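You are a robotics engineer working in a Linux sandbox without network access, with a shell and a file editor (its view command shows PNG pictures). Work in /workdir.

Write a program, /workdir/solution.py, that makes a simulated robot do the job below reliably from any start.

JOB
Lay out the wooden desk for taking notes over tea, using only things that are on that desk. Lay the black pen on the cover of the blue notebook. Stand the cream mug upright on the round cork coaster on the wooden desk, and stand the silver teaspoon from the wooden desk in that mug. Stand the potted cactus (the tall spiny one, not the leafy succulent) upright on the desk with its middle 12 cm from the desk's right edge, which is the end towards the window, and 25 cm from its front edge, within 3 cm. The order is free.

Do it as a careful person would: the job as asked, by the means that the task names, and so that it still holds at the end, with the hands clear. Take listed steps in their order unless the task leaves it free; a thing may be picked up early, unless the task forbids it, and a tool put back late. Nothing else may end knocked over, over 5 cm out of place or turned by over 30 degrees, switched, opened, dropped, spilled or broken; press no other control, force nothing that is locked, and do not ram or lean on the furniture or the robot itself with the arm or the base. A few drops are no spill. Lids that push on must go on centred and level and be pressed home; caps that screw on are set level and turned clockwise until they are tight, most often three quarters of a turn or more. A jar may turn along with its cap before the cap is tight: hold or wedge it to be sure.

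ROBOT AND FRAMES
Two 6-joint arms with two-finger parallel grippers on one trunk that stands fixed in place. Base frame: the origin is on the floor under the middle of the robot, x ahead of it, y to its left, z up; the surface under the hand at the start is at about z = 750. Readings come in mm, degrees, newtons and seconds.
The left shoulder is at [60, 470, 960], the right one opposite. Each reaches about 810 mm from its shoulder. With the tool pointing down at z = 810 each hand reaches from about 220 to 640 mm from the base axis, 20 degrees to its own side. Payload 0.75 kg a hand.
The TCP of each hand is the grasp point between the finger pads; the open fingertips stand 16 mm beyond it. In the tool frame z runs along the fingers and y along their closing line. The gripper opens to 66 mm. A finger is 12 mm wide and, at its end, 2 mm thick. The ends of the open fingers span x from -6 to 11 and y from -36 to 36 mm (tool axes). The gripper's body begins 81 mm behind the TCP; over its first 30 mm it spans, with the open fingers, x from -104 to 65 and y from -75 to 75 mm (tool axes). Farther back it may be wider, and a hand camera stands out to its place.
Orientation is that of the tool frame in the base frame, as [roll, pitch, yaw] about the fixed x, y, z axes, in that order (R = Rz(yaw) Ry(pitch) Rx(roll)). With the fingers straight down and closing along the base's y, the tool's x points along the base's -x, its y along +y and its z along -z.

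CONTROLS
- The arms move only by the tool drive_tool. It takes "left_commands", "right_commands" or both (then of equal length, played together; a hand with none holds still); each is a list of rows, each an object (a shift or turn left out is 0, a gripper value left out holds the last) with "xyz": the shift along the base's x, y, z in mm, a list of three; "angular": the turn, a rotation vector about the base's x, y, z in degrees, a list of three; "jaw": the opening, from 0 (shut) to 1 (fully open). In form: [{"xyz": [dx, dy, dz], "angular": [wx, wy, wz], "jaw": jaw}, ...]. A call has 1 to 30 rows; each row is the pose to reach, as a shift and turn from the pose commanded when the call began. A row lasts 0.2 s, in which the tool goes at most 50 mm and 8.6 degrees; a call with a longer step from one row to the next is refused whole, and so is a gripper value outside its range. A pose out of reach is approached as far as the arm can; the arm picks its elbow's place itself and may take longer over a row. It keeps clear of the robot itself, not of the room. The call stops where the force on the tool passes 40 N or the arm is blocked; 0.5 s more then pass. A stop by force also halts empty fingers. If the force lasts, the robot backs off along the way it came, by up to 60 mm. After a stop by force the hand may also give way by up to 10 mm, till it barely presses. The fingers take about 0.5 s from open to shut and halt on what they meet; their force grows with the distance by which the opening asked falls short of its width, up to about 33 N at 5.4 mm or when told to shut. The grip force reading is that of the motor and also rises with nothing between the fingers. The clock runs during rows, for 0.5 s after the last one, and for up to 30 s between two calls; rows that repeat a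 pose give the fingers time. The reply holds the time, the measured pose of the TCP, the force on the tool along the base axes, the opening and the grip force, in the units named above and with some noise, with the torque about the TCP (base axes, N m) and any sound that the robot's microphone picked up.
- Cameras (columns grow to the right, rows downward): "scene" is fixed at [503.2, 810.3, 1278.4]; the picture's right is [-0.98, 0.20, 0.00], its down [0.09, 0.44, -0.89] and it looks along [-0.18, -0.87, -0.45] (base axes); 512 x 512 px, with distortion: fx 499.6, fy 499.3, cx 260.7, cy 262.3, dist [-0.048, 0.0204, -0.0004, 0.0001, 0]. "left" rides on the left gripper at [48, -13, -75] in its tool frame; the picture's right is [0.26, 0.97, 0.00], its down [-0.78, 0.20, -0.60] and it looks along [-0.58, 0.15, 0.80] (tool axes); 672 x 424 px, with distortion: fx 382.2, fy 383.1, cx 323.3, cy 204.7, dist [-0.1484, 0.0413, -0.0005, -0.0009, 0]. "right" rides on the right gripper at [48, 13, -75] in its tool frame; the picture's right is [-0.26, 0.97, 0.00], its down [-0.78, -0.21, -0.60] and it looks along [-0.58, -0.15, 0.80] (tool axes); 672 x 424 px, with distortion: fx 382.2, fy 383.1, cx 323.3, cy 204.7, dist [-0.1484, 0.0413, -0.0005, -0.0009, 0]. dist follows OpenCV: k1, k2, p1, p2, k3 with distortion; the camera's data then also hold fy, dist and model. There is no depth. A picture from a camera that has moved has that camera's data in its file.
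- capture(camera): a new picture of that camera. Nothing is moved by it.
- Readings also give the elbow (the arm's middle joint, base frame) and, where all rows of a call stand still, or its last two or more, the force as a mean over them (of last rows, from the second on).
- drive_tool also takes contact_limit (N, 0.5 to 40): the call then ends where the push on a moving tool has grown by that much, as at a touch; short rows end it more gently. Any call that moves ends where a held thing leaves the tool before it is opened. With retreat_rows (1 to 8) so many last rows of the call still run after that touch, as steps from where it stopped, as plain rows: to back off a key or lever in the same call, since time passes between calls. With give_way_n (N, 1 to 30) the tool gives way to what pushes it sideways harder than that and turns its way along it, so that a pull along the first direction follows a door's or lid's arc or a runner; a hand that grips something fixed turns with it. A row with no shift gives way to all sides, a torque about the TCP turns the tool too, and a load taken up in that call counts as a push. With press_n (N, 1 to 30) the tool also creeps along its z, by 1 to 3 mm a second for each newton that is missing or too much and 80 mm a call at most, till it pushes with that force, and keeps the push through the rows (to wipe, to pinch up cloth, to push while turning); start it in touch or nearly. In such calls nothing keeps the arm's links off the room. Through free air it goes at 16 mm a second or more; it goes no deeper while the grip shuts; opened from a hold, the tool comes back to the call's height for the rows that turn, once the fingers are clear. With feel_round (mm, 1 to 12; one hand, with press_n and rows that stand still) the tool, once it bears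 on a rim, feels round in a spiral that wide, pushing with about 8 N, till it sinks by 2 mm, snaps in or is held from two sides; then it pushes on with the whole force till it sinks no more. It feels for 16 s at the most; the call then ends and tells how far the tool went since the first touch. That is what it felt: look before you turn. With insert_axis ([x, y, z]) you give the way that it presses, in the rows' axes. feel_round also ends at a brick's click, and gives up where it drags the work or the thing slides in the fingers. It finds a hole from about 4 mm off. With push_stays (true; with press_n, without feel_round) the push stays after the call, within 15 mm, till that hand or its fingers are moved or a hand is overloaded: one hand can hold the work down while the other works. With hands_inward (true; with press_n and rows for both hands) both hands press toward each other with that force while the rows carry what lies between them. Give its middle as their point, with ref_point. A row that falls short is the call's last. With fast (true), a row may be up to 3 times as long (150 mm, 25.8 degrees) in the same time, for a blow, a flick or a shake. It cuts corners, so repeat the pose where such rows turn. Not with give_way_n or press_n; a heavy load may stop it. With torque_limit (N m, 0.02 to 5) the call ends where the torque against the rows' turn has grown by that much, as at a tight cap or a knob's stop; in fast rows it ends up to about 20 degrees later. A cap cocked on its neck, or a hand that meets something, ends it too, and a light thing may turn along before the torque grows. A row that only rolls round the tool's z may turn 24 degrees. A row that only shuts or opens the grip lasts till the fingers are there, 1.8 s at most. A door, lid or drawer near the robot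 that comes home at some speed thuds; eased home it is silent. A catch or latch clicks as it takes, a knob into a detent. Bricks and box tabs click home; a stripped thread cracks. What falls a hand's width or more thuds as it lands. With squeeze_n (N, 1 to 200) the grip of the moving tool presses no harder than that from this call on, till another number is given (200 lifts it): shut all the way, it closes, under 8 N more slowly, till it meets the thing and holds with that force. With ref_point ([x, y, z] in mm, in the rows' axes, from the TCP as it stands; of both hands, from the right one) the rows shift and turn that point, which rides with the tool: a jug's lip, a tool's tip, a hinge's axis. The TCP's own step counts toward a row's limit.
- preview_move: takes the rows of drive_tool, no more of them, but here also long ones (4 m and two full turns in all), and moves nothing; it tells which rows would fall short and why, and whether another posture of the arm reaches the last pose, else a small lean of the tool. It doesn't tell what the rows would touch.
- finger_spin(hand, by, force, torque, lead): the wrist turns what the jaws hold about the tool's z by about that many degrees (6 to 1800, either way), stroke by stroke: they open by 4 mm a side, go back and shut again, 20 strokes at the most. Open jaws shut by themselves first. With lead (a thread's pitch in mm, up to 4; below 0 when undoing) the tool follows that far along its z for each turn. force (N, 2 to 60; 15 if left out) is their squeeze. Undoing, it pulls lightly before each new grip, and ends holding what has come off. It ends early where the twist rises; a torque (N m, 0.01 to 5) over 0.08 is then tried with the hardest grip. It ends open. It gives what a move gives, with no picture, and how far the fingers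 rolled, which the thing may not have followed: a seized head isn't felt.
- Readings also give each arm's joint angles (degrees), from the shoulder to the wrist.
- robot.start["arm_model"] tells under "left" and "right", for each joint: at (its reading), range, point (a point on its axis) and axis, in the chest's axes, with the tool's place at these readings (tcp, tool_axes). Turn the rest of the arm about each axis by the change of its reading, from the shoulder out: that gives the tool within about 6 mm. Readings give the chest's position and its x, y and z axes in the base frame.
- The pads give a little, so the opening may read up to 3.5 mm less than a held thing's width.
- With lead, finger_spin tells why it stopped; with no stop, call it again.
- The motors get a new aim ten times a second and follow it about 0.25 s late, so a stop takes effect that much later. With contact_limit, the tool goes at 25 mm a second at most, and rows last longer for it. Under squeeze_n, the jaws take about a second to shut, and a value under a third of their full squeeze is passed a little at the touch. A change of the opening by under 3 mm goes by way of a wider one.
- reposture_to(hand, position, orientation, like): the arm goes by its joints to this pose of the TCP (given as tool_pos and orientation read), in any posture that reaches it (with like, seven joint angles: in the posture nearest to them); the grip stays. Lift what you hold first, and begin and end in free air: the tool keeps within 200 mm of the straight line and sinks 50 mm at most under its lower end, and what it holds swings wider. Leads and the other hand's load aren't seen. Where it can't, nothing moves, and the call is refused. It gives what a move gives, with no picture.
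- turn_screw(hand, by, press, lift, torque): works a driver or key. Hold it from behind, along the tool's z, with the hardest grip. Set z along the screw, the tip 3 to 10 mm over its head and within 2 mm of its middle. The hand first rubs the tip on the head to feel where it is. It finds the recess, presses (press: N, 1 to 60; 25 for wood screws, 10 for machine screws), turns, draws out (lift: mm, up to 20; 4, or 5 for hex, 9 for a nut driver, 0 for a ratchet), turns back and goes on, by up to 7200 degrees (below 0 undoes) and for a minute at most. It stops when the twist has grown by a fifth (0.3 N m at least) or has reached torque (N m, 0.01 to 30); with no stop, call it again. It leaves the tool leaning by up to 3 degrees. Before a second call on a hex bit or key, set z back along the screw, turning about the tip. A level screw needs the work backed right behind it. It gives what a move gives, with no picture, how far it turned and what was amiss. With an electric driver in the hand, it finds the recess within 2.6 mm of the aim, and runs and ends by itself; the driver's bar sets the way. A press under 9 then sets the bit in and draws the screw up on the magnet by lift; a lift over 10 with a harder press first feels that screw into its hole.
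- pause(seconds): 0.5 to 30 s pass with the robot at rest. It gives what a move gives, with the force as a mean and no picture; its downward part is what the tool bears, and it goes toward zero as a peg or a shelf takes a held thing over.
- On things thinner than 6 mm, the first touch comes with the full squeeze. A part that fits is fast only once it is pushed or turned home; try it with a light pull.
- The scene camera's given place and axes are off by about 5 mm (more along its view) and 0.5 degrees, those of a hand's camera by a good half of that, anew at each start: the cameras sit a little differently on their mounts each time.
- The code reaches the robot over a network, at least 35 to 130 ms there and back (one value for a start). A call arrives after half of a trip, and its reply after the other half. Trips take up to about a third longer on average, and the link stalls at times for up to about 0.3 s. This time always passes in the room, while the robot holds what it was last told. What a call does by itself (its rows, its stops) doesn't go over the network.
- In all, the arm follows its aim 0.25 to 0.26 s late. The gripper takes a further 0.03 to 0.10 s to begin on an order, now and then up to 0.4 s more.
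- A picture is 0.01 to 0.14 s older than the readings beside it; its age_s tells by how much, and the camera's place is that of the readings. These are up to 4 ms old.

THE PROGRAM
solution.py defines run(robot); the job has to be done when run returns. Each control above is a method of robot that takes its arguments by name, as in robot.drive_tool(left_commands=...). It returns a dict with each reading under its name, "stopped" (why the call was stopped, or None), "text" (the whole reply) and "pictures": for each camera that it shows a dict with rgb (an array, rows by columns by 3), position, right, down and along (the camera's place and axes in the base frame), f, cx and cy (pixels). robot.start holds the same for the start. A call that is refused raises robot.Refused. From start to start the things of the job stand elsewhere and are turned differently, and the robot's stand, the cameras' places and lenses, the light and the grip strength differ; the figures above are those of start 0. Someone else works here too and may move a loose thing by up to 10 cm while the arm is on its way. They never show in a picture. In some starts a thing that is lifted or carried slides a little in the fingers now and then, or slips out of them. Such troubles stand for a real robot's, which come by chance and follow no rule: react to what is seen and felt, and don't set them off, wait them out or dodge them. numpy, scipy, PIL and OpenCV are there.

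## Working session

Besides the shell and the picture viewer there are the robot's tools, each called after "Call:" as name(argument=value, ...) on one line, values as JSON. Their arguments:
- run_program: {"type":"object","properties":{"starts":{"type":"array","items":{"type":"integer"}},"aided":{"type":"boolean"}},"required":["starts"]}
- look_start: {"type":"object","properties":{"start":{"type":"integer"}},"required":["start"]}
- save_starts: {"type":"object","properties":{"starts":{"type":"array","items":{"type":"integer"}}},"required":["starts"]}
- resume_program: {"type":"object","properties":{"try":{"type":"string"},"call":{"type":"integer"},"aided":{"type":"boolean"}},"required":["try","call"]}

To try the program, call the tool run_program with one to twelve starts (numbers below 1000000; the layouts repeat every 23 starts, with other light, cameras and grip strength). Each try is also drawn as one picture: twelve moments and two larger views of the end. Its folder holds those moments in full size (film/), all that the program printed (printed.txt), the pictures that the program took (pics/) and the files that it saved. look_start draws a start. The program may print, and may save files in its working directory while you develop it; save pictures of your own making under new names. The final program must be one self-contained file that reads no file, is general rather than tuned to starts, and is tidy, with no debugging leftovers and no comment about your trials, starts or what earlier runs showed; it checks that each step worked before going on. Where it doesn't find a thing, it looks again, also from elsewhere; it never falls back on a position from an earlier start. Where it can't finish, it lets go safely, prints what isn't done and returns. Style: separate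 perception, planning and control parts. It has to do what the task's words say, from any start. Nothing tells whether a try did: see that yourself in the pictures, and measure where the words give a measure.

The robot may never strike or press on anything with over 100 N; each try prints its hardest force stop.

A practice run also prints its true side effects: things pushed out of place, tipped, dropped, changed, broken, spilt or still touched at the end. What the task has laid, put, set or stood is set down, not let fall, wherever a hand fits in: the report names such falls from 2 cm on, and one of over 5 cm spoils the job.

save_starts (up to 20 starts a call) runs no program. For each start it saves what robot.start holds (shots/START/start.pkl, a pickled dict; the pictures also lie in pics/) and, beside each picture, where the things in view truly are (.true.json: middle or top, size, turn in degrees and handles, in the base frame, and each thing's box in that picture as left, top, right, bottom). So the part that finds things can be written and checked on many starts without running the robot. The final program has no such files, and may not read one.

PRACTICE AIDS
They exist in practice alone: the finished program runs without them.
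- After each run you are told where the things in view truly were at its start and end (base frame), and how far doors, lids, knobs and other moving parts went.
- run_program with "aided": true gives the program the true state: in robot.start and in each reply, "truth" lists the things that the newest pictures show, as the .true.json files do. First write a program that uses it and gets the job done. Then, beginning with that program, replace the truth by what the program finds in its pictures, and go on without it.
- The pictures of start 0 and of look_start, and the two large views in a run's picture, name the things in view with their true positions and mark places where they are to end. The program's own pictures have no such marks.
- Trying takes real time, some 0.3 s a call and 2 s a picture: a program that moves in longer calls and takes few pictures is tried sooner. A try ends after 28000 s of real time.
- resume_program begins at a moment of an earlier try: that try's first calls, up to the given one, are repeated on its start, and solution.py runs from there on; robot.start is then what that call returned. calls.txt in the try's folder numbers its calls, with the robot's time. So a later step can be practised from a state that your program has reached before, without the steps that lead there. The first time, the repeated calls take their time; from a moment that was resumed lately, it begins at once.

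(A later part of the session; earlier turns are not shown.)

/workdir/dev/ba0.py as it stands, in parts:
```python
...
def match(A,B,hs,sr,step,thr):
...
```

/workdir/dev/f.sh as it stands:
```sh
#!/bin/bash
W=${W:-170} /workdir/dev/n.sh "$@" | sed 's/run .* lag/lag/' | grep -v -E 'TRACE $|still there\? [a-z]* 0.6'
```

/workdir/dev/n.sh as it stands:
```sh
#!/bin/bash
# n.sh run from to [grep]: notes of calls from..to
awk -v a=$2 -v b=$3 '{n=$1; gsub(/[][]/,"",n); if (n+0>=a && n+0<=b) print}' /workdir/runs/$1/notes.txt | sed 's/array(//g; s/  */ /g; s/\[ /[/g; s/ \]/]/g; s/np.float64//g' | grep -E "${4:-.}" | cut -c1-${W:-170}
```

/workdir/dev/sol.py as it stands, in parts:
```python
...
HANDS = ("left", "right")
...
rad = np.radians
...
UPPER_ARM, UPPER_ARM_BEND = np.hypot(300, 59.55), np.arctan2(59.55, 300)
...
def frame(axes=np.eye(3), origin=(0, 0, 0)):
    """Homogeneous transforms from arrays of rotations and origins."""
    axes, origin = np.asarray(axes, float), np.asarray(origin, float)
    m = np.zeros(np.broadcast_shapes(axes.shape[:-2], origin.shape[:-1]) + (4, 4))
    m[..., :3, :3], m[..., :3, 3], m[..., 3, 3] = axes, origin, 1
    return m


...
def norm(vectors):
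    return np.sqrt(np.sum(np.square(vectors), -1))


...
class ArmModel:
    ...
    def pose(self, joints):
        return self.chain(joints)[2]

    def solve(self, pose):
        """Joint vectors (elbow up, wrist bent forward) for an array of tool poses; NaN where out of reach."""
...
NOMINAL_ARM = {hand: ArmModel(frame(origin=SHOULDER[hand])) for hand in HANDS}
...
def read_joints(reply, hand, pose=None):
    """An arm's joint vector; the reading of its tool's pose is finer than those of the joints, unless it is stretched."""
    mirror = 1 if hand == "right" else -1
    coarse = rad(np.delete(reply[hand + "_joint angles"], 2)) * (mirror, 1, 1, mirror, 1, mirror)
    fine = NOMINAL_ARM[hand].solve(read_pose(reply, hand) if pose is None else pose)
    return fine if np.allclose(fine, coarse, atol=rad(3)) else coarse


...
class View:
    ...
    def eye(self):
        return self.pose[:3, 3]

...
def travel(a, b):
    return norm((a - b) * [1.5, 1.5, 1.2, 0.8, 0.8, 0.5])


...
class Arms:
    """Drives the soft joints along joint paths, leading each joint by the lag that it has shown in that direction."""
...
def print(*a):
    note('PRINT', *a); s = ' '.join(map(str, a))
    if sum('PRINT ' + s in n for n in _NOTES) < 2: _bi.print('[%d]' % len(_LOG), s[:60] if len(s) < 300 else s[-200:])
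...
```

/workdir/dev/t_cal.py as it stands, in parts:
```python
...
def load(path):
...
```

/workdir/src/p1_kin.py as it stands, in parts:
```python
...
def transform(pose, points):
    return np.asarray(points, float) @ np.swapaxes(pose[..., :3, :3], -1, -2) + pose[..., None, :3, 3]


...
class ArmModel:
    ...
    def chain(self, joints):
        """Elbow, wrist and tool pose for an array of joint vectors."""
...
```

Call:
run_program(starts=[4,0,2,5,10,12], aided=true)

```text
start 4: the program ran to its end; ended at 353 s after 163 calls; force stops 1, the hardest at 52 N; side effects: none; picture: runs/015_start4/film.png
truly, at the start (base frame, mm): potted cactus middle [572.0, -268.0, 811.0], turned -82.0 degrees; desk window end top [320.0, -130.0, 750.0], turned -90.0 degrees; pen middle [304.0, 8.0, 755.0], turned 179.0 degrees; notebook middle [416.0, 270.0, 756.0], turned -22.0 degrees; mug middle [565.0, -20.0, 797.0], turned -147.0 degrees; coaster top [320.0, -62.0, 756.0], turned -179.0 degrees; teaspoon middle [312.0, -279.0, 757.0], turned 99.0 degrees; coaster middle [320.0, -62.0, 753.0], turned -179.0 degrees; night mode button middle [675.0, -89.0, 888.0], slid to -0.0 (shut 0.0, open 1.0); monitor power button middle [675.0, -89.0, 865.0], slid to -0.0 (shut 0.0, open 1.0)
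truly, at the end (base frame, mm): potted cactus middle [421.0, -216.0, 811.0], turned -40.0 degrees; desk window end top [320.0, -130.0, 750.0], turned -90.0 degrees; pen middle [416.0, 253.0, 768.0], turned -113.0 degrees; notebook middle [416.0, 270.0, 756.0], turned -22.0 degrees; mug middle [283.0, -53.0, 803.0], turned 148.0 degrees; coaster top [296.0, -65.0, 756.0], turned -178.0 degrees; teaspoon middle [290.0, -46.0, 825.0], turned -60.0 degrees; mouse battery cover middle [618.0, 348.0, 778.0], turned -102.0 degrees
truly, parts that move: night mode button slides from 0 (shut) to 1 (open) mm: -0 at the start, -0 to -0 on the way, -0 at the end; monitor power button slides from 0 (shut) to 1 (open) mm: -0 at the start, -0 to -0 on the way, -0 at the end; main mouse button slides from 0 (shut) to 1 (open) mm: -0 at the start, -0 to -0 on the way, -0 at the end; scroll wheel turns from 0 (shut) to 360 (open) degrees: -0 at the start, -0 to -0 on the way, -0 at the end; menu mouse button slides from 0 (shut) to 1 (open) mm: -0 at the start, -0 to -0 on the way, -0 at the end; left arrow key slides from 0 (shut) to 1 (open) mm: -0 at the start, -0 to -0 on the way, -0 at the end; home key slides from 0 (shut) to 1 (open) mm: -0 at the start, -0 to -0 on the way, -0 at the end; second control key slides from 0 (shut) to 1 (open) mm: -0 at the start, -0 to -0 on the way, -0 at the end
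cpu 83 calls 163

start 0: the program ran to its end; ended at 313 s after 158 calls; force stops 0; side effects: none; picture: runs/015_start0/film.png
truly, at the start (base frame, mm): potted cactus middle [656.0, -153.0, 811.0], turned 117.0 degrees; desk window end top [370.0, -130.0, 750.0], turned -90.0 degrees; pen middle [334.0, -8.0, 755.0], turned -121.0 degrees; notebook middle [352.0, 212.0, 756.0], turned 26.0 degrees; mug middle [554.0, 120.0, 797.0], turned -6.0 degrees; coaster top [480.0, -23.0, 756.0], turned 160.0 degrees; teaspoon middle [305.0, -199.0, 757.0], turned 152.0 degrees; coaster middle [480.0, -23.0, 753.0], turned 160.0 degrees
truly, at the end (base frame, mm): potted cactus middle [471.0, -213.0, 811.0], turned 72.0 degrees; desk window end top [370.0, -130.0, 750.0], turned -90.0 degrees; pen middle [355.0, 212.0, 768.0], turned -64.0 degrees; notebook middle [353.0, 211.0, 756.0], turned 26.0 degrees; mug middle [495.0, -31.0, 803.0], turned -18.0 degrees; coaster top [480.0, -23.0, 756.0], turned 160.0 degrees; teaspoon middle [495.0, -21.0, 825.0], turned -164.0 degrees
truly, parts that move: main mouse button slides from 0 (shut) to 1 (open) mm: -0 at the start, -0 to -0 on the way, -0 at the end; menu mouse button slides from 0 (shut) to 1 (open) mm: -0 at the start, -0 to -0 on the way, -0 at the end; scroll wheel turns from 0 (shut) to 360 (open) degrees: -0 at the start, -0 to -0 on the way, -0 at the end; night mode button slides from 0 (shut) to 1 (open) mm: -0 at the start, -0 to -0 on the way, -0 at the end; monitor power button slides from 0 (shut) to 1 (open) mm: -0 at the start, -0 to -0 on the way, -0 at the end; monitor screen turns from 0 (shut) to 20 (open) degrees: -0.1 at the start, -0.1 to -0.1 on the way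, -0.1 at the end; monitor neck turns from 0 (shut) to -30 (open) degrees: 0 at the start, 0 to 0 on the way, 0 at the end
cpu 75 calls 158

start 2: the program ran to its end; ended at 379 s after 185 calls; force stops 0; side effects: none; picture: runs/015_start2/film.png
truly, at the start (base frame, mm): potted cactus middle [706.0, -323.0, 811.0], turned 41.0 degrees; desk window end top [320.0, -180.0, 750.0], turned -90.0 degrees; pen middle [310.0, -7.0, 755.0], turned -26.0 degrees; notebook middle [437.0, 169.0, 756.0], turned 178.0 degrees; mug middle [563.0, -71.0, 797.0], turned 38.0 degrees; coaster top [440.0, -120.0, 756.0], turned -90.0 degrees; teaspoon middle [255.0, -126.0, 757.0], turned -130.0 degrees; coaster middle [440.0, -120.0, 753.0], turned -90.0 degrees; mouse battery cover middle [618.0, 298.0, 778.0], turned -102.0 degrees
truly, at the end (base frame, mm): potted cactus middle [425.0, -266.0, 811.0], turned 131.0 degrees; desk window end top [320.0, -180.0, 750.0], turned -90.0 degrees; pen middle [436.0, 167.0, 768.0], turned -91.0 degrees; notebook middle [437.0, 169.0, 756.0], turned 178.0 degrees; mug middle [455.0, -130.0, 803.0], turned -30.0 degrees; coaster top [440.0, -120.0, 756.0], turned -90.0 degrees; teaspoon middle [452.0, -134.0, 825.0], turned 135.0 degrees; mouse battery cover middle [618.0, 298.0, 778.0], turned -102.0 degrees
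truly, parts that move: main mouse button slides from 0 (shut) to 1 (open) mm: -0 at the start, -0 to -0 on the way, -0 at the end; scroll wheel turns from 0 (shut) to 360 (open) degrees: -0 at the start, -0 to -0 on the way, -0 at the end; right arrow key slides from 0 (shut) to 1 (open) mm: -0 at the start, -0 to -0 on the way, -0 at the end; menu mouse button slides from 0 (shut) to 1 (open) mm: -0 at the start, -0 to -0 on the way, -0 at the end; down arrow key slides from 0 (shut) to 1 (open) mm: -0 at the start, -0 to -0 on the way, -0 at the end; up arrow key slides from 0 (shut) to 1 (open) mm: -0 at the start, -0 to -0 on the way, -0 at the end; touchpad slides from 0 (shut) to 1 (open) mm: -0 at the start, -0 to -0 on the way, -0 at the end; space bar slides from 0 (shut) to 1 (open) mm: -0 at the start, -0 to -0 on the way, -0 at the end
cpu 82 calls 185

start 5: the program ran to its end; ended at 341 s after 164 calls; force stops 0; side effects: none; picture: runs/015_start5/film.png
truly, at the start (base frame, mm): potted cactus middle [557.0, -303.0, 811.0], turned 94.0 degrees; desk window end top [320.0, -180.0, 750.0], turned -90.0 degrees; pen middle [238.0, -31.0, 755.0], turned -154.0 degrees; notebook middle [422.0, 166.0, 756.0], turned 93.0 degrees; mug middle [600.0, 45.0, 797.0], turned -77.0 degrees; coaster top [393.0, -153.0, 756.0], turned -174.0 degrees; teaspoon middle [267.0, -157.0, 757.0], turned 75.0 degrees; coaster middle [393.0, -153.0, 753.0], turned -174.0 degrees; night mode button middle [675.0, -139.0, 888.0], slid to -0.0 (shut 0.0, open 1.0); monitor power button middle [675.0, -139.0, 865.0], slid to -0.0 (shut 0.0, open 1.0)
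truly, at the end (base frame, mm): potted cactus middle [423.0, -262.0, 811.0], turned 139.0 degrees; desk window end top [320.0, -180.0, 750.0], turned -90.0 degrees; pen middle [416.0, 176.0, 767.0], turned -176.0 degrees; notebook middle [422.0, 166.0, 756.0], turned 93.0 degrees; mug middle [387.0, -170.0, 803.0], turned -118.0 degrees; coaster top [393.0, -153.0, 756.0], turned -174.0 degrees; teaspoon middle [415.0, -157.0, 825.0], turned 154.0 degrees; coaster middle [393.0, -153.0, 753.0], turned -174.0 degrees; mouse battery cover middle [618.0, 298.0, 778.0], turned -102.0 degrees
truly, parts that move: night mode button slides from 0 (shut) to 1 (open) mm: -0 at the start, -0 to -0 on the way, -0 at the end; monitor power button slides from 0 (shut) to 1 (open) mm: -0 at the start, -0 to -0 on the way, -0 at the end; main mouse button slides from 0 (shut) to 1 (open) mm: -0 at the start, -0 to -0 on the way, -0 at the end; scroll wheel turns from 0 (shut) to 360 (open) degrees: -0 at the start, -0 to -0 on the way, -0 at the end; menu mouse button slides from 0 (shut) to 1 (open) mm: -0 at the start, -0 to -0 on the way, -0 at the end; left arrow key slides from 0 (shut) to 1 (open) mm: -0 at the start, -0 to -0 on the way, -0 at the end; home key slides from 0 (shut) to 1 (open) mm: -0 at the start, -0 to -0 on the way, -0 at the end; monitor screen turns from 0 (shut) to 20 (open) degrees: -0.1 at the start, -0.1 to -0.1 on the way, -0.1 at the end
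cpu 82 calls 164

start 10: the program ran to its end; ended at 334 s after 159 calls; force stops 0; side effects: none; picture: runs/015_start10/film.png
truly, at the start (base frame, mm): potted cactus middle [715.0, -299.0, 811.0], turned -162.0 degrees; desk window end top [320.0, -230.0, 750.0], turned -90.0 degrees; pen middle [301.0, -154.0, 755.0], turned -41.0 degrees; notebook middle [315.0, 91.0, 756.0], turned 172.0 degrees; mug middle [514.0, -14.0, 797.0], turned -18.0 degrees; coaster top [440.0, -170.0, 756.0], turned -90.0 degrees; teaspoon middle [292.0, -347.0, 757.0], turned -123.0 degrees; coaster middle [440.0, -170.0, 753.0], turned -90.0 degrees
truly, at the end (base frame, mm): potted cactus middle [425.0, -315.0, 811.0], turned -87.0 degrees; desk window end top [320.0, -230.0, 750.0], turned -90.0 degrees; pen middle [279.0, 83.0, 768.0], turned -98.0 degrees; notebook middle [315.0, 91.0, 756.0], turned 172.0 degrees; mug middle [446.0, -152.0, 803.0], turned 57.0 degrees; coaster top [441.0, -169.0, 756.0], turned -90.0 degrees; teaspoon middle [432.0, -150.0, 824.0], turned -75.0 degrees; coaster middle [441.0, -169.0, 753.0], turned -90.0 degrees; flask lid middle [400.0, 850.0, 922.0], turned -90.0 degrees
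truly, parts that move: main mouse button slides from 0 (shut) to 1 (open) mm: -0 at the start, -0 to -0 on the way, -0 at the end; scroll wheel turns from 0 (shut) to 360 (open) degrees: -0 at the start, -0 to -0 on the way, -0 at the end; menu mouse button slides from 0 (shut) to 1 (open) mm: -0 at the start, -0 to -0 on the way, -0 at the end; night mode button slides from 0 (shut) to 1 (open) mm: -0 at the start, -0 to -0 on the way, -0 at the end; monitor power button slides from 0 (shut) to 1 (open) mm: -0 at the start, -0 to -0 on the way, -0 at the end; touchpad slides from 0 (shut) to 1 (open) mm: -0 at the start, -0 to -0 on the way, -0 at the end; second control key slides from 0 (shut) to 1 (open) mm: -0 at the start, -0 to -0 on the way, -0 at the end; second shift key slides from 0 (shut) to 1 (open) mm: -0 at the start, -0 to -0 on the way, -0 at the end
cpu 82 calls 159

start 12: the program ran to its end; ended at 316 s after 155 calls; force stops 0; side effects: none; picture: runs/015_start12/film.png
truly, at the start (base frame, mm): potted cactus middle [753.0, -290.0, 811.0], turned 10.0 degrees; desk window end top [370.0, -180.0, 750.0], turned -90.0 degrees; pen middle [244.0, -51.0, 755.0], turned -93.0 degrees; notebook middle [361.0, 204.0, 756.0], turned -56.0 degrees; mug middle [614.0, -137.0, 797.0], turned 104.0 degrees; coaster top [490.0, -120.0, 756.0], turned -90.0 degrees; teaspoon middle [337.0, -225.0, 757.0], turned -84.0 degrees; coaster middle [490.0, -120.0, 753.0], turned -90.0 degrees; night mode button middle [725.0, -139.0, 888.0], slid to -0.0 (shut 0.0, open 1.0); monitor power button middle [725.0, -139.0, 865.0], slid to -0.0 (shut 0.0, open 1.0)
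truly, at the end (base frame, mm): potted cactus middle [472.0, -266.0, 811.0], turned 100.0 degrees; desk window end top [370.0, -180.0, 750.0], turned -90.0 degrees; pen middle [362.0, 202.0, 767.0], turned -145.0 degrees; notebook middle [364.0, 200.0, 756.0], turned -56.0 degrees; mug middle [487.0, -99.0, 803.0], turned 99.0 degrees; coaster top [490.0, -120.0, 756.0], turned -90.0 degrees; teaspoon middle [507.0, -115.0, 824.0], turned 179.0 degrees
truly, parts that move: night mode button slides from 0 (shut) to 1 (open) mm: -0 at the start, -0 to -0 on the way, -0 at the end; monitor power button slides from 0 (shut) to 1 (open) mm: -0 at the start, -0 to -0 on the way, -0 at the end; main mouse button slides from 0 (shut) to 1 (open) mm: -0 at the start, -0 to -0 on the way, -0 at the end; scroll wheel turns from 0 (shut) to 360 (open) degrees: -0 at the start, -0 to -0 on the way, -0 at the end; menu mouse button slides from 0 (shut) to 1 (open) mm: -0 at the start, -0 to -0 on the way, -0 at the end; down arrow key slides from 0 (shut) to 1 (open) mm: -0 at the start, -0 to -0 on the way, -0 at the end; left arrow key slides from 0 (shut) to 1 (open) mm: -0 at the start, -0 to -0 on the way, -0 at the end; monitor screen turns from 0 (shut) to 20 (open) degrees: -0.1 at the start, -0.1 to -0.1 on the way, -0.1 at the end
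cpu 78 calls 155
```

```bash
cd /workdir; ls runs/015_start4; du -sh runs; df -h /workdir | tail -1; for s in 4 0 2 5 10 12; do echo == $s; grep -E "standing spoon|dip|PRINT|in grip|FORCE|no viewpoint" runs/015_start$s/notes.txt | cut -c1-130; done
```

```text
calls.txt
film
film.png
notes.txt
pics
printed.txt
rec.pkl
solution.py
taps.pkl
2.5G	runs
/dev/vda        252G  4.1G   78G   6% /
== 4
[46] in grip [(0.74, 0.92, 3, 3), (0.59, 0.94, 12, 3), (0.55, 0.96, 12, 1)]
[75] in grip [(0.59, 0.87, 3, 16), (0.46, 0.89, 17, 27), (0.42, 0.92, 65, 87)]
[77] in grip [(0.54, 1.67, 3, 4), (0.33, 1.62, 14, 16), (0.31, 1.28, 57, 77)]
[83] in grip [(0.59, 0.86, 1, 2), (0.36, 0.86, 13, 22), (0.28, 1.06, 32, 55)]
[108] in grip [(0.83, 0.66, 1, 4), (0.75, 0.64, 9, 11), (0.96, 0.25, 58, 26)]
[111] dip 7.3 7.3
[121] standing spoon 2 [286.45 -44.31 815.6 ] 0.8794840828516103
[141] in grip [(0.49, 0.58, 2, 3), (0.79, 0.28, 63, 18), (0.75, 0.25, 65, 22)]
[147] in grip [(0.52, 0.51, 1, 2), (0.76, 0.31, 61, 17), (0.65, 0.32, 50, 21)]
[160] standing spoon 2 [287.65 -44.01 815.6 ] 0.8735256515296921
== 0
[46] in grip [(0.8, 0.9, 1, 1), (0.51, 0.72, 45, 9), (0.45, 1.04, 11, 12)]
[75] in grip [(0.71, 0.9, 2, 5), (0.39, 0.94, 10, 4), (0.33, 0.96, 17, 17)]
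[81] in grip [(0.67, 0.86, 1, 3), (0.51, 0.88, 11, 4), (0.49, 0.84, 13, 5)]
[105] in grip [(0.65, 1.03, 3, 6), (0.6, 1.22, 6, 2), (0.46, 1.08, 29, 27)]
[107] dip 7.8 7.8
[117] standing spoon 2 [494.29 -19.99 818.08] 0.7960992484854943
[137] in grip [(0.54, 0.67, 3, 1), (0.28, 0.78, 16, 3), (0.25, 0.81, 20, 12)]
[143] in grip [(0.56, 0.58, 2, 1), (0.26, 0.73, 19, 5), (0.24, 0.81, 17, 10)]
[156] standing spoon 2 [497.91 -19.13 816.65] 0.659264104951075
== 2
[50] in grip [(0.84, 0.92, 0, 3), (0.75, 0.88, 9, 10), (0.63, 0.86, 8, 10)]
[78] in grip [(0.72, 0.8, 4, 10), (0.42, 1.06, 17, 28), (0.32, 0.78, 15, 18)]
[84] in grip [(0.71, 0.92, 1, 2), (0.32, 0.92, 60, 73), (0.31, 0.81, 61, 74)]
[111] in grip [(0.65, 0.96, 6, 11), (0.63, 0.92, 12, 8), (0.59, 0.95, 10, 14)]
[114] dip 8.1 8.1
[124] standing spoon 2 [ 451.42 -136.68  816.65] 0.7522783316592071
[144] in grip [(0.63, 0.56, 2, 2), (0.48, 0.57, 20, 7), (0.48, 0.48, 13, 4)]
[150] in grip [(0.56, 0.49, 1, 2), (0.39, 0.67, 16, 4), (0.45, 0.44, 15, 5)]
[154] in grip [(0.61, 0.62, 1, 1), (0.45, 0.67, 11, 5), (0.42, 0.57, 15, 5)]
[160] in grip [(0.61, 0.49, 2, 11), (0.35, 0.53, 73, 28), (0.3, 0.84, 20, 14)]
[164] in grip [(0.71, 0.65, 1, 1), (0.5, 0.67, 14, 5), (0.81, 0.23, 68, 15)]
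[170] in grip [(0.66, 0.53, 2, 5), (0.59, 0.53, 13, 8), (0.5, 0.58, 10, 6)]
[183] standing spoon 2 [ 455.42 -138.27  815.6 ] 0.8709526201621678
== 5
[57] in grip [(0.78, 0.88, 1, 5), (0.49, 0.92, 11, 7), (0.48, 0.89, 13, 7)]
[86] in grip [(0.8, 1.11, 7, 10), (0.43, 1.08, 3, 5), (0.36, 1.21, 17, 29)]
[92] in grip [(0.81, 1.16, 1, 2), (0.45, 1.27, 8, 14), (0.35, 1.24, 18, 27)]
[115] in grip [(0.63, 1.37, 4, 3), (0.54, 0.96, 4, 12), (0.4, 0.97, 8, 18)]
[117] dip 7.4 7.4
[127] standing spoon 2 [ 417.95 -159.13  815.6 ] 0.8617941519797032
[143] in grip [(0.88, 0.65, 1, 3), (0.74, 0.63, 21, 3), (0.74, 0.63, 18, 3)]
[149] in grip [(0.75, 0.57, 1, 1), (0.61, 0.62, 17, 6), (0.53, 0.72, 34, 12)]
[162] standing spoon 2 [ 421.16 -158.16  815.22] 0.7758916915101864
== 10
[47] in grip [(0.78, 0.87, 1, 4), (0.5, 0.9, 9, 7), (0.43, 0.99, 51, 12)]
[76] in grip [(0.71, 1.06, 4, 11), (0.57, 1.04, 12, 18), (0.49, 1.09, 15, 24)]
[82] in grip [(0.71, 1.03, 1, 1), (0.37, 0.9, 71, 91), (0.34, 0.91, 70, 92)]
[104] in grip [(0.71, 0.9, 1, 0), (0.56, 0.93, 4, 11), (0.61, 0.35, 8, 11)]
[106] dip 7.2 7.2
[116] standing spoon 2 [ 432.57 -149.63  818.08] 0.8969944318351593
[137] in grip [(0.62, 0.72, 2, 2), (0.87, 0.27, 62, 24), (0.86, 0.27, 61, 18)]
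[143] in grip [(0.52, 0.74, 2, 2), (0.72, 0.31, 62, 20), (0.72, 0.29, 61, 17)]
[156] standing spoon 2 [ 434.41 -151.34  818.94] 0.8469124246999332
== 12
[48] in grip [(0.81, 0.9, 1, 5), (0.66, 1.0, 4, 7), (0.47, 1.37, 45, 15)]
[77] in grip [(0.75, 1.18, 1, 5), (0.38, 1.06, 20, 27), (0.3, 1.25, 18, 27)]
[83] in grip [(0.71, 1.22, 0, 0), (0.36, 1.35, 14, 23), (0.35, 1.36, 14, 23)]
[105] in grip [(0.66, 1.33, 2, 3), (0.49, 1.2, 23, 13), (0.48, 1.18, 24, 21)]
[107] dip 8.3 8.3
[117] standing spoon 2 [ 505.4  -112.51  818.08] 0.7058237111766609
[134] in grip [(0.78, 0.76, 1, 1), (0.72, 0.68, 13, 3), (0.68, 0.68, 17, 5)]
[140] in grip [(0.72, 0.75, 1, 1), (0.61, 0.72, 14, 6), (0.56, 1.17, 47, 18)]
[153] standing spoon 2 [ 514.77 -113.58  815.22] 0.8128557625663397
```

View /workdir/runs/015_start4/film.png

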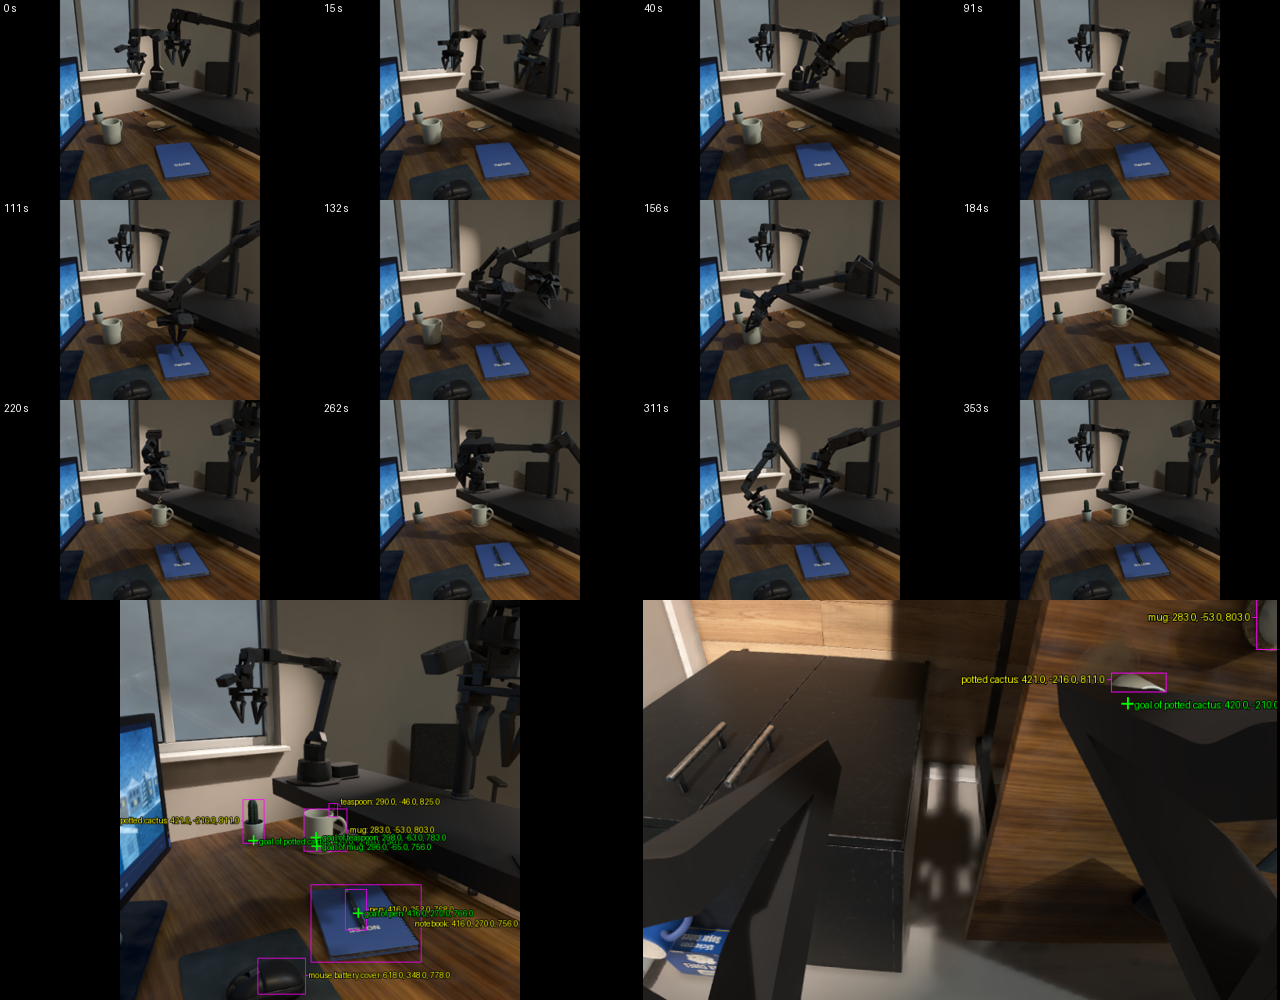

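```bash
cd /workdir && grep "TRUE coaster" runs/015_start4/notes.txt; grep "TRUE notebook" runs/015_start12/notes.txt; dev/f.sh 015_start2 136 175 'TRUE|stands|put miss|grip'; dev/f.sh 015_start12 44 54
```

```text
[8]     TRUE coaster [320.0, -62.0, 753.0] yaw -179.0 tilt 0 was None
[72]     TRUE coaster [296.0, -65.0, 753.0] yaw -178.0 tilt 0 was [320.0, -62.0, 753.0]
[1]     TRUE notebook [361.0, 204.0, 756.0] yaw -56.0 tilt 0 was None
[53]     TRUE notebook [364.0, 200.0, 756.0] yaw -56.0 tilt 0 was [361.0, 204.0, 756.0]
[138] TRUE potted cactus [708.0, -325.0, 812.0] yaw 41.0 tilt 1 was [706.0, -323.0, 811.0]
[138] gripped cactus 50.9 [3.23 -0.21 3.33]
[139] TRUE held cactus [708.0, -324.0, 826.0] off [2. 1.8 0.6] in tool [-2.2 -0.4 1.7] tilt 1 believed 0 gap 50.9
[140] TRUE held cactus [708.0, -325.0, 839.0] off [2.3 2.1 0.7] in tool [-2.5 -0.4 1.9] tilt 1 believed 0 gap 50.9
[141] TRUE held cactus [425.0, -260.0, 842.0] off [1. 1.2 0.8] in tool [-0.6 -1.5 -0.5] tilt 1 believed 1 gap 50.9
[143] TRUE held cactus [424.0, -260.0, 842.0] off [1.1 1.1 0.] in tool [0.1 -1.5 -0.1] tilt 1 believed 1 gap 50.9
[144] in grip [(0.63, 0.56, 2, 2), (0.48, 0.57, 20, 7), (0.48, 0.48, 13, 4)]
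[145] TRUE held cactus [421.0, -264.0, 836.0] off [0.3 2.2 -0.1] in tool [-0.7 -1.9 0.9] tilt 2 believed 1 gap 50.9
[146] TRUE held cactus [419.0, -263.0, 817.0] off [0.6 2.7 0.6] in tool [-1.3 -2.4 0.5] tilt 2 believed 1 gap 50.9
[146] put miss 9 [-3.91 -1.78 -4.1]
[147] TRUE held cactus [428.0, -260.0, 813.0] off [0.8 2.2 0.7] in tool [-1.1 -2.2 0.1] tilt 3 believed 1 gap 50.9
[147] put miss -2 [5.64 1.68 2.69]
[148] TRUE held cactus [429.0, -259.0, 813.0] off [0.6 2.1 0.2] in tool [-0.7 -2. 0.6] tilt 3 believed 1 gap 50.9
[150] in grip [(0.56, 0.49, 1, 2), (0.39, 0.67, 16, 4), (0.45, 0.44, 15, 5)]
[150] stands [6.78 3.59 2.66] 1.075834927045216
[151] TRUE held cactus [422.0, -262.0, 837.0] off [0.1 2.3 -1.7] in tool [0.3 -1.8 2.1] tilt 2 believed 1 gap 50.9
[153] TRUE held cactus [422.0, -262.0, 838.0] off [0.5 2.5 -0.9] in tool [-0.1 -2.2 1.6] tilt 2 believed 1 gap 50.9
[154] in grip [(0.61, 0.62, 1, 1), (0.45, 0.67, 11, 5), (0.42, 0.57, 15, 5)]
[155] TRUE held cactus [422.0, -260.0, 836.0] off [0.1 2.6 -0.7] in tool [-0.6 -2. 1.6] tilt 4 believed 0 gap 50.9
[156] TRUE held cactus [421.0, -264.0, 823.0] off [-0.1 2.8 5.2] in tool [-5.1 -2. -2.2] tilt 4 believed 1 gap 49.7
[156] put miss 9 [-1.19 -3.14 -2.69]
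[157] TRUE held cactus [431.0, -256.0, 825.0] off [-0.7 3.6 10.7] in tool [-9.7 -2.6 -5.3] tilt 5 believed 2 gap 48.2
[157] put miss -2 [10.37 4.94 4.76]
[158] TRUE held cactus [434.0, -254.0, 828.0] off [-1.1 3.8 11.2] in tool [-10.3 -2.6 -5.3] tilt 6 believed 3 gap 48.2
[160] in grip [(0.61, 0.49, 2, 11), (0.35, 0.53, 73, 28), (0.3, 0.84, 20, 14)]
[160] stands [15.23 8.1 16.7] 3.8910400557596745
[161] TRUE held cactus [421.0, -261.0, 848.0] off [1.3 2.5 -0.3] in tool [-0.2 -2.8 0.7] tilt 5 believed 2 gap 48.2
[163] TRUE held cactus [420.0, -261.0, 849.0] off [0.9 3.1 -0.1] in tool [-0.9 -2.9 1.] tilt 5 believed 2 gap 48.2
[164] in grip [(0.71, 0.65, 1, 1), (0.5, 0.67, 14, 5), (0.81, 0.23, 68, 15)]
[165] TRUE held cactus [431.0, -259.0, 842.0] off [2. 1.2 0.4] in tool [0.2 -2.3 -0.8] tilt 2 believed 2 gap 48.2
[166] TRUE held cactus [426.0, -263.0, 823.0] off [1.8 0.9 0.6] in tool [0. -1.8 -1.] tilt 3 believed 0 gap 48.2
[166] put miss 9 [2.49 0.04 1.88]
[167] TRUE held cactus [424.0, -263.0, 814.0] off [1.6 1.7 4.5] in tool [-3.4 -2.2 -3.1] tilt 3 believed 0 gap 47.1
[167] put miss -2 [0.41 -0.71 -0.02]
[168] TRUE held cactus [424.0, -263.0, 814.0] off [1.3 1.6 4.4] in tool [-3.4 -2.1 -2.9] tilt 3 believed 0 gap 47.1
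[170] in grip [(0.66, 0.53, 2, 5), (0.59, 0.53, 13, 8), (0.5, 0.58, 10, 6)]
[170] stands [0.11 -0.74 2.95] 1.8709265668270851
[171] TRUE held cactus [425.0, -266.0, 811.0] off [1.8 0.4 -3.6] in tool [3.5 -1.5 1.5] tilt 0 believed 2 gap 66.0
[44] TRUE held pen [249.0, -55.0, 787.0] off [0.1 -3.6 0.6] in tool [-3.7 0.1 0.1] tilt 26 believed 0 gap 9.0
[44] moved left miss [0.46 -2.32 2.07] lag [-0.01 2.76 0.85 -0.41 0.08 0.64] F [-1.0, 0.8, -9.2] 
[45] TRUE held pen [360.0, 200.0, 799.0] off [-2.4 -2.3 0.3] in tool [-3.3 0.5 0.2] tilt 25 believed 0 gap 9.0
[45] moved left miss [0.64 1.18 0.73] lag [0.08 2.37 -0.38 -0.18 0.41 0.1] F [13.6, -11.9, -7.6] 
[47] TRUE held pen [360.0, 201.0, 800.0] off [-1.9 -2.4 0.2] in tool [-2.9 0.9 0.1] tilt 25 believed 0 gap 9.0
[47] moved right miss [1.53 -0.78 -0.51] lag [-0.07 0.47 0.34 0.14 -0.44 -0.26] F [1.8, 1.4, 4.9] 
[48] in grip [(0.81, 0.9, 1, 5), (0.66, 1.0, 4, 7), (0.47, 1.37, 45, 15)]
[48] relocate notebook [362. 201. 750.] [([361.3, 203.3, 750.]), 0.54, 0.7, 0.95), ([360.8, 203.3, 750.]), 0.53, 0.7, 0.94), ([361.3, 203.8, 750.]), 0.35, 0.7, 0.95), ([3
[49] TRUE held pen [361.0, 205.0, 795.0] off [-0.3 1.2 -2.6] in tool [0.9 -0.6 2.6] tilt 25 believed 0 gap 9.0
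[49] moved left miss [0.04 0.41 -0.45] lag [-0.01 -0.12 0.79 0.17 0.49 0.1] F [-14.7, 10.2, 2.4] 
[50] TRUE held pen [359.0, 206.0, 774.0] off [0.1 1.3 -2.1] in tool [1.2 -0.5 2.1] tilt 24 believed 1 gap 9.0
[50] moved left miss [-2.21 1.34 -0.9] lag [-0.07 0.08 -0.38 0.22 1.15 -0.15] F [-0.6, -1.3, 4.9] 
[50] put miss 9 [-2.23 1.31 -0.91]
[51] TRUE held pen [360.0, 204.0, 767.0] off [-0.8 0.8 -2.4] in tool [0.3 -0.6 2.6] tilt 25 believed 0 gap 8.8
[51] moved left miss [-0.48 -0.05 3.42] lag [0.02 -0.37 -0.31 -0.09 1.56 -0.31] F [6.3, -5.8, 15.2] 
[51] put miss -2 [-0.48 -0.06 3.42]
[52] TRUE held pen [360.0, 204.0, 767.0] off [-0.8 1.1 -2.6] in tool [0.5 -0.8 2.8] tilt 25 believed 0 gap 9.0
[53] TRUE held pen [362.0, 202.0, 767.0] off [1.1 -0.6 -3.8] in tool [1.2 1.9 3.3] tilt 54 believed 0 gap 23.2
[53] TRUE notebook [364.0, 200.0, 756.0] yaw -56.0 tilt 0 was [361.0, 204.0, 756.0]
[54] moved left miss [1.31 -1.24 1.] lag [-0.2 2.44 0.49 0.04 0.46 -0.03] F [-2.7, 1.0, -9.3] 
```

```bash
cd /workdir && dev/f.sh 015_start2 145 168 'moved right'; python3 - <<'E'
import pickle
s,log=pickle.load(open('runs/015_start2/rec.pkl','rb'))
for i in (146,147,148,156,157,158):
    n,k,o=log[i-1]; print(i,o['right_tool_pos'],o['right_orientation'],o['right_joint angles'],[round(x,1) for x in k['right_commands'][-1]['xyz']],[round(x,1) for x in k['right_commands'][-1]['angular']], o['text'].split('\n')[0][:300])
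E
dev/f.sh 015_start4 68 73
```

```text
[145] moved right miss [-1.93 -2.11 -0.46] lag [-0.03 3.04 -1.13 0.3 1.09 0.19] F [19.5, 4.1, -8.4] 
[146] moved right miss [-3.97 -1.79 -4.2] lag [-0.08 0.18 -0.36 0.36 0.94 0.45] F [3.7, -0.3, 4.5] 
[147] moved right miss [5.7 1.7 2.84] lag [0.15 0.05 0.38 0.26 0.86 0.4] F [-14.7, -4.5, 5.5] 
[151] moved right miss [0.17 -0.21 0.84] lag [0.47 2.8 -0.77 0.49 0.16 0.11] F [17.0, 4.6, -10.6] 
[155] moved right miss [-0.2 1.45 0.19] lag [0.14 2.85 -0.94 0.46 1.02 0.01] F [18.3, 3.7, -9.0] 
[156] moved right miss [-1.24 -3.12 -2.75] lag [0.3 0.45 -0.91 0.02 1.13 0.8] F [0.9, 0.1, 3.8] 
[157] moved right miss [10.54 4.87 4.99] lag [0.1 0.53 -0.22 -0.08 1.01 0.53] F [-12.6, -5.0, 4.5] 
[161] moved right miss [-1.1 -0.75 0.49] lag [0.22 2.6 -0.58 0.4 0.09 0.3] F [16.8, 5.5, -10.9] 
[165] moved right miss [7.76 4.51 5.29] lag [0.27 0.46 0.13 0.01 0.2 0.48] F [-18.0, -3.2, 3.9] 
[166] moved right miss [2.53 0.03 1.94] lag [0.25 0.21 -0.81 0.35 1.02 0.64] F [5.8, 0.5, 4.4] 
[167] moved right miss [0.4 -0.7 -0.02] lag [0.25 0.25 -0. 0.31 1.12 0.44] F [-11.9, -3.1, 5.4] 
146 [416.9, -260.6, 790.1] [-178.9, 47.6, -40.9] [13.3, 45.7, 0.0, 86.5, 38.0, 81.6, -142.9] [-5.8, -0.6, -37.7] [-0.9, 1.7, -0.0] time: 315.3
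147 [426.6, -257.2, 786.1] [-177.3, 46.3, -39.8] [13.5, 46.8, 0.0, 84.5, 37.9, 80.8, -142.9] [14.3, 3.1, -2.6] [0.2, -2.2, -0.4] time: 316.7
148 [427.9, -256.0, 786.7] [-176.8, 46.4, -39.8] [13.5, 46.8, 0.0, 84.4, 38.3, 80.6, -143.0] [3.6, 2.0, 12.2] [0.8, -1.0, -0.5] time: 317.8
156 [419.9, -262.0, 790.7] [-179.8, 45.5, -42.2] [13.5, 44.9, 0.0, 86.8, 36.8, 80.2, -141.3] [-5.5, -5.8, -35.2] [-0.7, 2.5, -0.2] time: 326.0
157 [431.7, -254.1, 787.4] [-175.9, 45.1, -40.0] [13.7, 46.2, 0.0, 84.8, 38.4, 79.1, -142.6] [15.1, 10.4, -0.4] [1.9, -2.6, -0.6] time: 327.9
158 [435.4, -252.2, 790.0] [-175.2, 44.9, -39.8] [13.7, 46.1, 0.0, 84.1, 38.8, 79.1, -142.5] [5.4, 1.1, 10.6] [0.5, -1.2, -0.2] time: 329.0
[69] TRUE mug [567.0, -20.0, 799.0] yaw -146.0 tilt 2 was [565.0, -20.0, 797.0]
[69] gripped mug 8.6 [-0.53 -0.25 -0.12]
[70] TRUE held mug [576.0, -23.0, 799.0] off [9.6 -1.8 -18.4] in tool [5.2 2.9 20.] tilt 5 believed 1 gap 5.8
[70] moved left miss [1.48 0.23 7.98] lag [0.11 2.29 2.05 -0.08 -1.08 0.12] F [14.1, -14.3, -10.3] 
[71] TRUE held mug [573.0, -23.0, 805.0] off [9. -4.6 -14.9] in tool [1.8 -0.1 17.9] tilt 3 believed 1 gap 4.9
[71] moved left miss [-0.15 3.04 -2.54] lag [0.18 0.46 1.98 0.05 -0.78 -0.02] F [-22.3, 23.7, -1.1] 
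[72] TRUE held mug [306.0, -62.0, 816.0] off [-5. -10.2 -14.8] in tool [1.1 -2. 18.5] tilt 2 believed 0 gap 4.8
[72] TRUE coaster [296.0, -65.0, 753.0] yaw -178.0 tilt 0 was [320.0, -62.0, 753.0]
[72] moved left miss [2.78 -2.6 1.99] lag [0.36 1.36 -0.81 0.52 0.88 -0.38] F [-9.4, 11.3, -0.1] 
```

```bash
cd /workdir && cat > dev/lag2.py <<'E'
import sys,pickle,glob,re; sys.path.insert(0,'/workdir/dev')
from sol import *
from builtins import print
D=[]
for r in sorted(glob.glob('runs/0[1-9][0-9]_start*')):
    if r<'runs/014': continue
    s,log=pickle.load(open(r+'/rec.pkl','rb')); N=open(r+'/notes.txt').read().split('\n')
    run={}
    for l in N:
        m=re.match(r'\[(\d+)\]\s+moved (\w+) miss \[(.*?)\] run \[(.*?)\]',l)
        if m: run[int(m[1]),m[2]]=(np.array(m[4].split(),float),np.array(m[3].split(),float))
    for h in HANDS:
        q=read_joints(s,h); C=NOMINAL_ARM[h].pose(q-Arms.START_LAG); seq=[]; reset=True
        for i,(n,k,o) in enumerate(log):
            if n!='drive_tool' or isinstance(o,str): continue
            rows=k.get(h+'_commands')
            if not rows: continue
            q0,q=q,read_joints(o,h)
            C=frame(Rotation.from_rotvec(rad(rows[-1]['angular'])).as_matrix()@C[:3,:3],C[:3,3]+rows[-1]['xyz'])
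            c=NOMINAL_ARM[h].solve(C)
            if o['stopped'] or np.isnan(c).any() or np.abs(c-q).max()>rad(6): C=NOMINAL_ARM[h].pose(q-Arms.START_LAG); reset=True; continue
            if (i+1,h) in run:
                touch=any(l.startswith('[%d] grasp miss'%(i+1)) or l.startswith('[%d] put miss -2'%(i+1)) for l in N)
                seq.append(dict(q=q,q0=q0,lag=q-c,run=run[i+1,h][0],miss=run[i+1,h][1],reset=reset,touch=touch,gap=o[h+'_finger_gap'],force=o[h+'_gripper_force'],hand=h,id=(r,i+1))); reset=False
        D.append(seq)
pickle.dump(D,open('dev/lag2.pkl','wb')); print(sum(map(len,D)))
E
python3 dev/lag2.py; cat > dev/lag3.py <<'E'
import sys,pickle; sys.path.insert(0,'/workdir/dev')
from sol import *
from builtins import print
D=pickle.load(open('dev/lag2.pkl','rb'))
def ev(cross,own=1.0,forget=0.0,USUAL=Arms.USUAL_LAG,show=False):
    E=[]
    for seq in D:
        ex=np.zeros((2,6))
        for d in seq:
            q=d['q']; ex=ex.mean(0)+(ex-ex.mean(0))*np.exp(-forget*travel(q,d['q0']))
            L=USUAL+Arms.SAG*(np.sin(q[1]+UPPER_ARM_BEND)+np.sin(q[1]+q[2]))+ex
            ways=np.array([d['run']>0,d['run']<0]); s=np.where(ways,d['lag']-L,0)
            A=NOMINAL_ARM[d['hand']]; e=norm((A.pose(q)-A.pose(q-s.sum(0)))[:3,3]); dist=norm((A.pose(q)-A.pose(d['q0']))[:3,3])
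            if not d['reset'] and not d['touch']: E.append((dist,e,norm(d['miss']),*np.degrees(np.abs(s.sum(0)))))
            if not d['touch']: ex=ex+own*s+cross*s[::-1] if not d['reset'] else ex+s.sum(0)
    E=np.array(E); sh=E[:,0]<75
    print(cross,own,forget,'short',np.percentile(E[sh,1],[50,90,98]),'long',np.percentile(E[~sh,1],[50,90,98]),np.sqrt((E[sh,3:]**2).mean(0)))
    if show: print('actual',np.percentile(E[sh,2],[50,90,98]),np.percentile(E[~sh,2],[50,90,98]))
if __name__=='__main__':
  ev(0,show=True)
  for c,o,f in ((0,.6,0),(.3,1,0),(.6,1,0),(1,1,0),(.3,.6,0),(.6,.6,0),(.3,.3,0),(.4,.8,1),(0,1,2),(.3,.8,3),(0,0,0)): ev(c,o,f)
E
python3 dev/lag3.py
```

```text
1225
0 1.0 0.0 short [ 2.2   6.35 11.62] long [2.68 5.78 9.01] [0.13 0.34 0.38 0.32 0.36 0.35]
actual [2.23 5.03 8.02] [2.65 5.66 7.82]
0 0.6 0 short [ 1.91  5.6  10.88] long [2.26 4.71 7.49] [0.12 0.33 0.37 0.31 0.35 0.33]
0.3 1 0 short [ 2.    6.05 11.11] long [2.56 5.29 8.01] [0.13 0.32 0.37 0.3  0.34 0.33]
0.6 1 0 short [ 2.01  5.55 10.94] long [2.38 5.05 6.97] [0.12 0.3  0.36 0.28 0.31 0.32]
1 1 0 short [2.1  4.88 9.74] long [2.59 5.37 7.27] [0.14 0.31 0.34 0.32 0.3  0.33]
0.3 0.6 0 short [ 1.79  5.22 10.17] long [2.1  4.19 5.72] [0.11 0.3  0.34 0.28 0.31 0.3 ]
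0.6 0.6 0 short [1.96 4.58 9.87] long [2.21 4.34 6.23] [0.12 0.31 0.32 0.3  0.29 0.31]
0.3 0.3 0 short [ 2.02  5.22 10.16] long [2.12 3.81 5.33] [0.11 0.34 0.34 0.32 0.32 0.32]
0.4 0.8 1 short [1.81 4.83 9.93] long [2.15 4.13 6.01] [0.11 0.3  0.32 0.29 0.29 0.3 ]
0 1 2 short [ 1.98  5.47 10.69] long [2.1  4.06 5.82] [0.11 0.31 0.34 0.31 0.32 0.32]
0.3 0.8 3 short [ 1.83  4.62 10.16] long [2.14 4.11 5.87] [0.11 0.3  0.32 0.3  0.29 0.3 ]
0 0 0 short [ 3.14  9.   14.27] long [2.32 4.87 8.53] [0.21 0.54 0.73 0.47 0.67 0.46]
```

```bash
cd /workdir && cat > dev/lag4.py <<'E'
from lag3 import *
def torques(q,load):
    A=NOMINAL_ARM['right']
    def U(q):
        e,w,T=A.chain(q); return (1.0*e[...,2]+0.8*w[...,2]+0.8*transform(T,[(-10,0,-120)])[...,0,2]+load*T[...,2,3])/1000
    return (U(q+np.eye(6)*1e-4)-U(q))/1e-4
R=[];g=0
for seq in D:
    for d in seq:
        g+=d['reset']
        if d['touch']: continue
        load=0.25*(d['force']>20 and (d['gap']>40))
        R.append((g,d['run'],np.degrees(d['lag']),torques(d['q'],load),np.degrees(d['q']-d['q0'])))
G=np.array([r[0] for r in R]); run,lag,tau,dq=[np.array([r[k] for r in R]) for k in (1,2,3,4)]
for j in range(6):
    m=run[:,j]!=0; r=run[m,j]; t=tau[m,j]; small=np.exp(-np.abs(dq[m,j])/2)
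    for X in (np.c_[r],np.c_[r,t,r*np.abs(t)],np.c_[r,t,r*np.abs(t),r*small,small]):
        y=lag[m,j].copy(); X=X.copy()
        for k in np.unique(G): s=G[m]==k; 
        for k in np.unique(G[m]): s=G[m]==k; X[s]-=X[s].mean(0); y[s]-=y[s].mean()
        b=np.linalg.lstsq(X,y,rcond=None)[0]; e=y-X@b; print(j,b,'rms %.2f mad %.2f'%(e.std(),1.48*np.median(np.abs(e))),end=' | ')
    print('tau',np.percentile(t,[5,50,95]))
E
cd dev && python3 -c "import os; os.chdir('..'); import sys; sys.path.insert(0,'dev'); import lag4"
```

```text
0 [-0.14] rms 0.16 mad 0.13 | 0 [-0.14  0.    0.  ] rms 0.16 mad 0.13 | 0 [-0.13 -0.    0.   -0.01 -0.01] rms 0.16 mad 0.13 | tau [0. 0. 0.]
1 [-1.] rms 0.54 mad 0.46 | 1 [-0.38 -1.31 -0.79] rms 0.32 mad 0.23 | 1 [-0.38 -1.31 -0.79  0.01  0.  ] rms 0.32 mad 0.24 | tau [-1.22 -0.96 -0.41]
2 [-0.41] rms 0.46 mad 0.34 | 2 [-0.19 -2.11 -0.49] rms 0.44 mad 0.35 | 2 [-0.17 -2.15 -0.52 -0.01  0.02] rms 0.44 mad 0.35 | tau [-0.51 -0.47 -0.33]
3 [-0.14] rms 0.36 mad 0.27 | 3 [-0.09 -6.9  -1.91] rms 0.33 mad 0.22 | 3 [-0.09 -6.98 -1.85 -0.03  0.01] rms 0.33 mad 0.22 | tau [-0.04  0.    0.04]
4 [-0.23] rms 0.42 mad 0.30 | 4 [-0.21 -2.93 -0.55] rms 0.41 mad 0.29 | 4 [-0.22 -2.94 -0.6   0.02  0.07] rms 0.41 mad 0.29 | tau [-0.04 -0.01  0.05]
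5 [-0.16] rms 0.38 mad 0.30 | 5 [-0.17 -0.29 14.9 ] rms 0.38 mad 0.29 | 5 [-0.16 -0.36 11.59 -0.05 -0.05] rms 0.38 mad 0.30 | tau [-0. -0.  0.]
```

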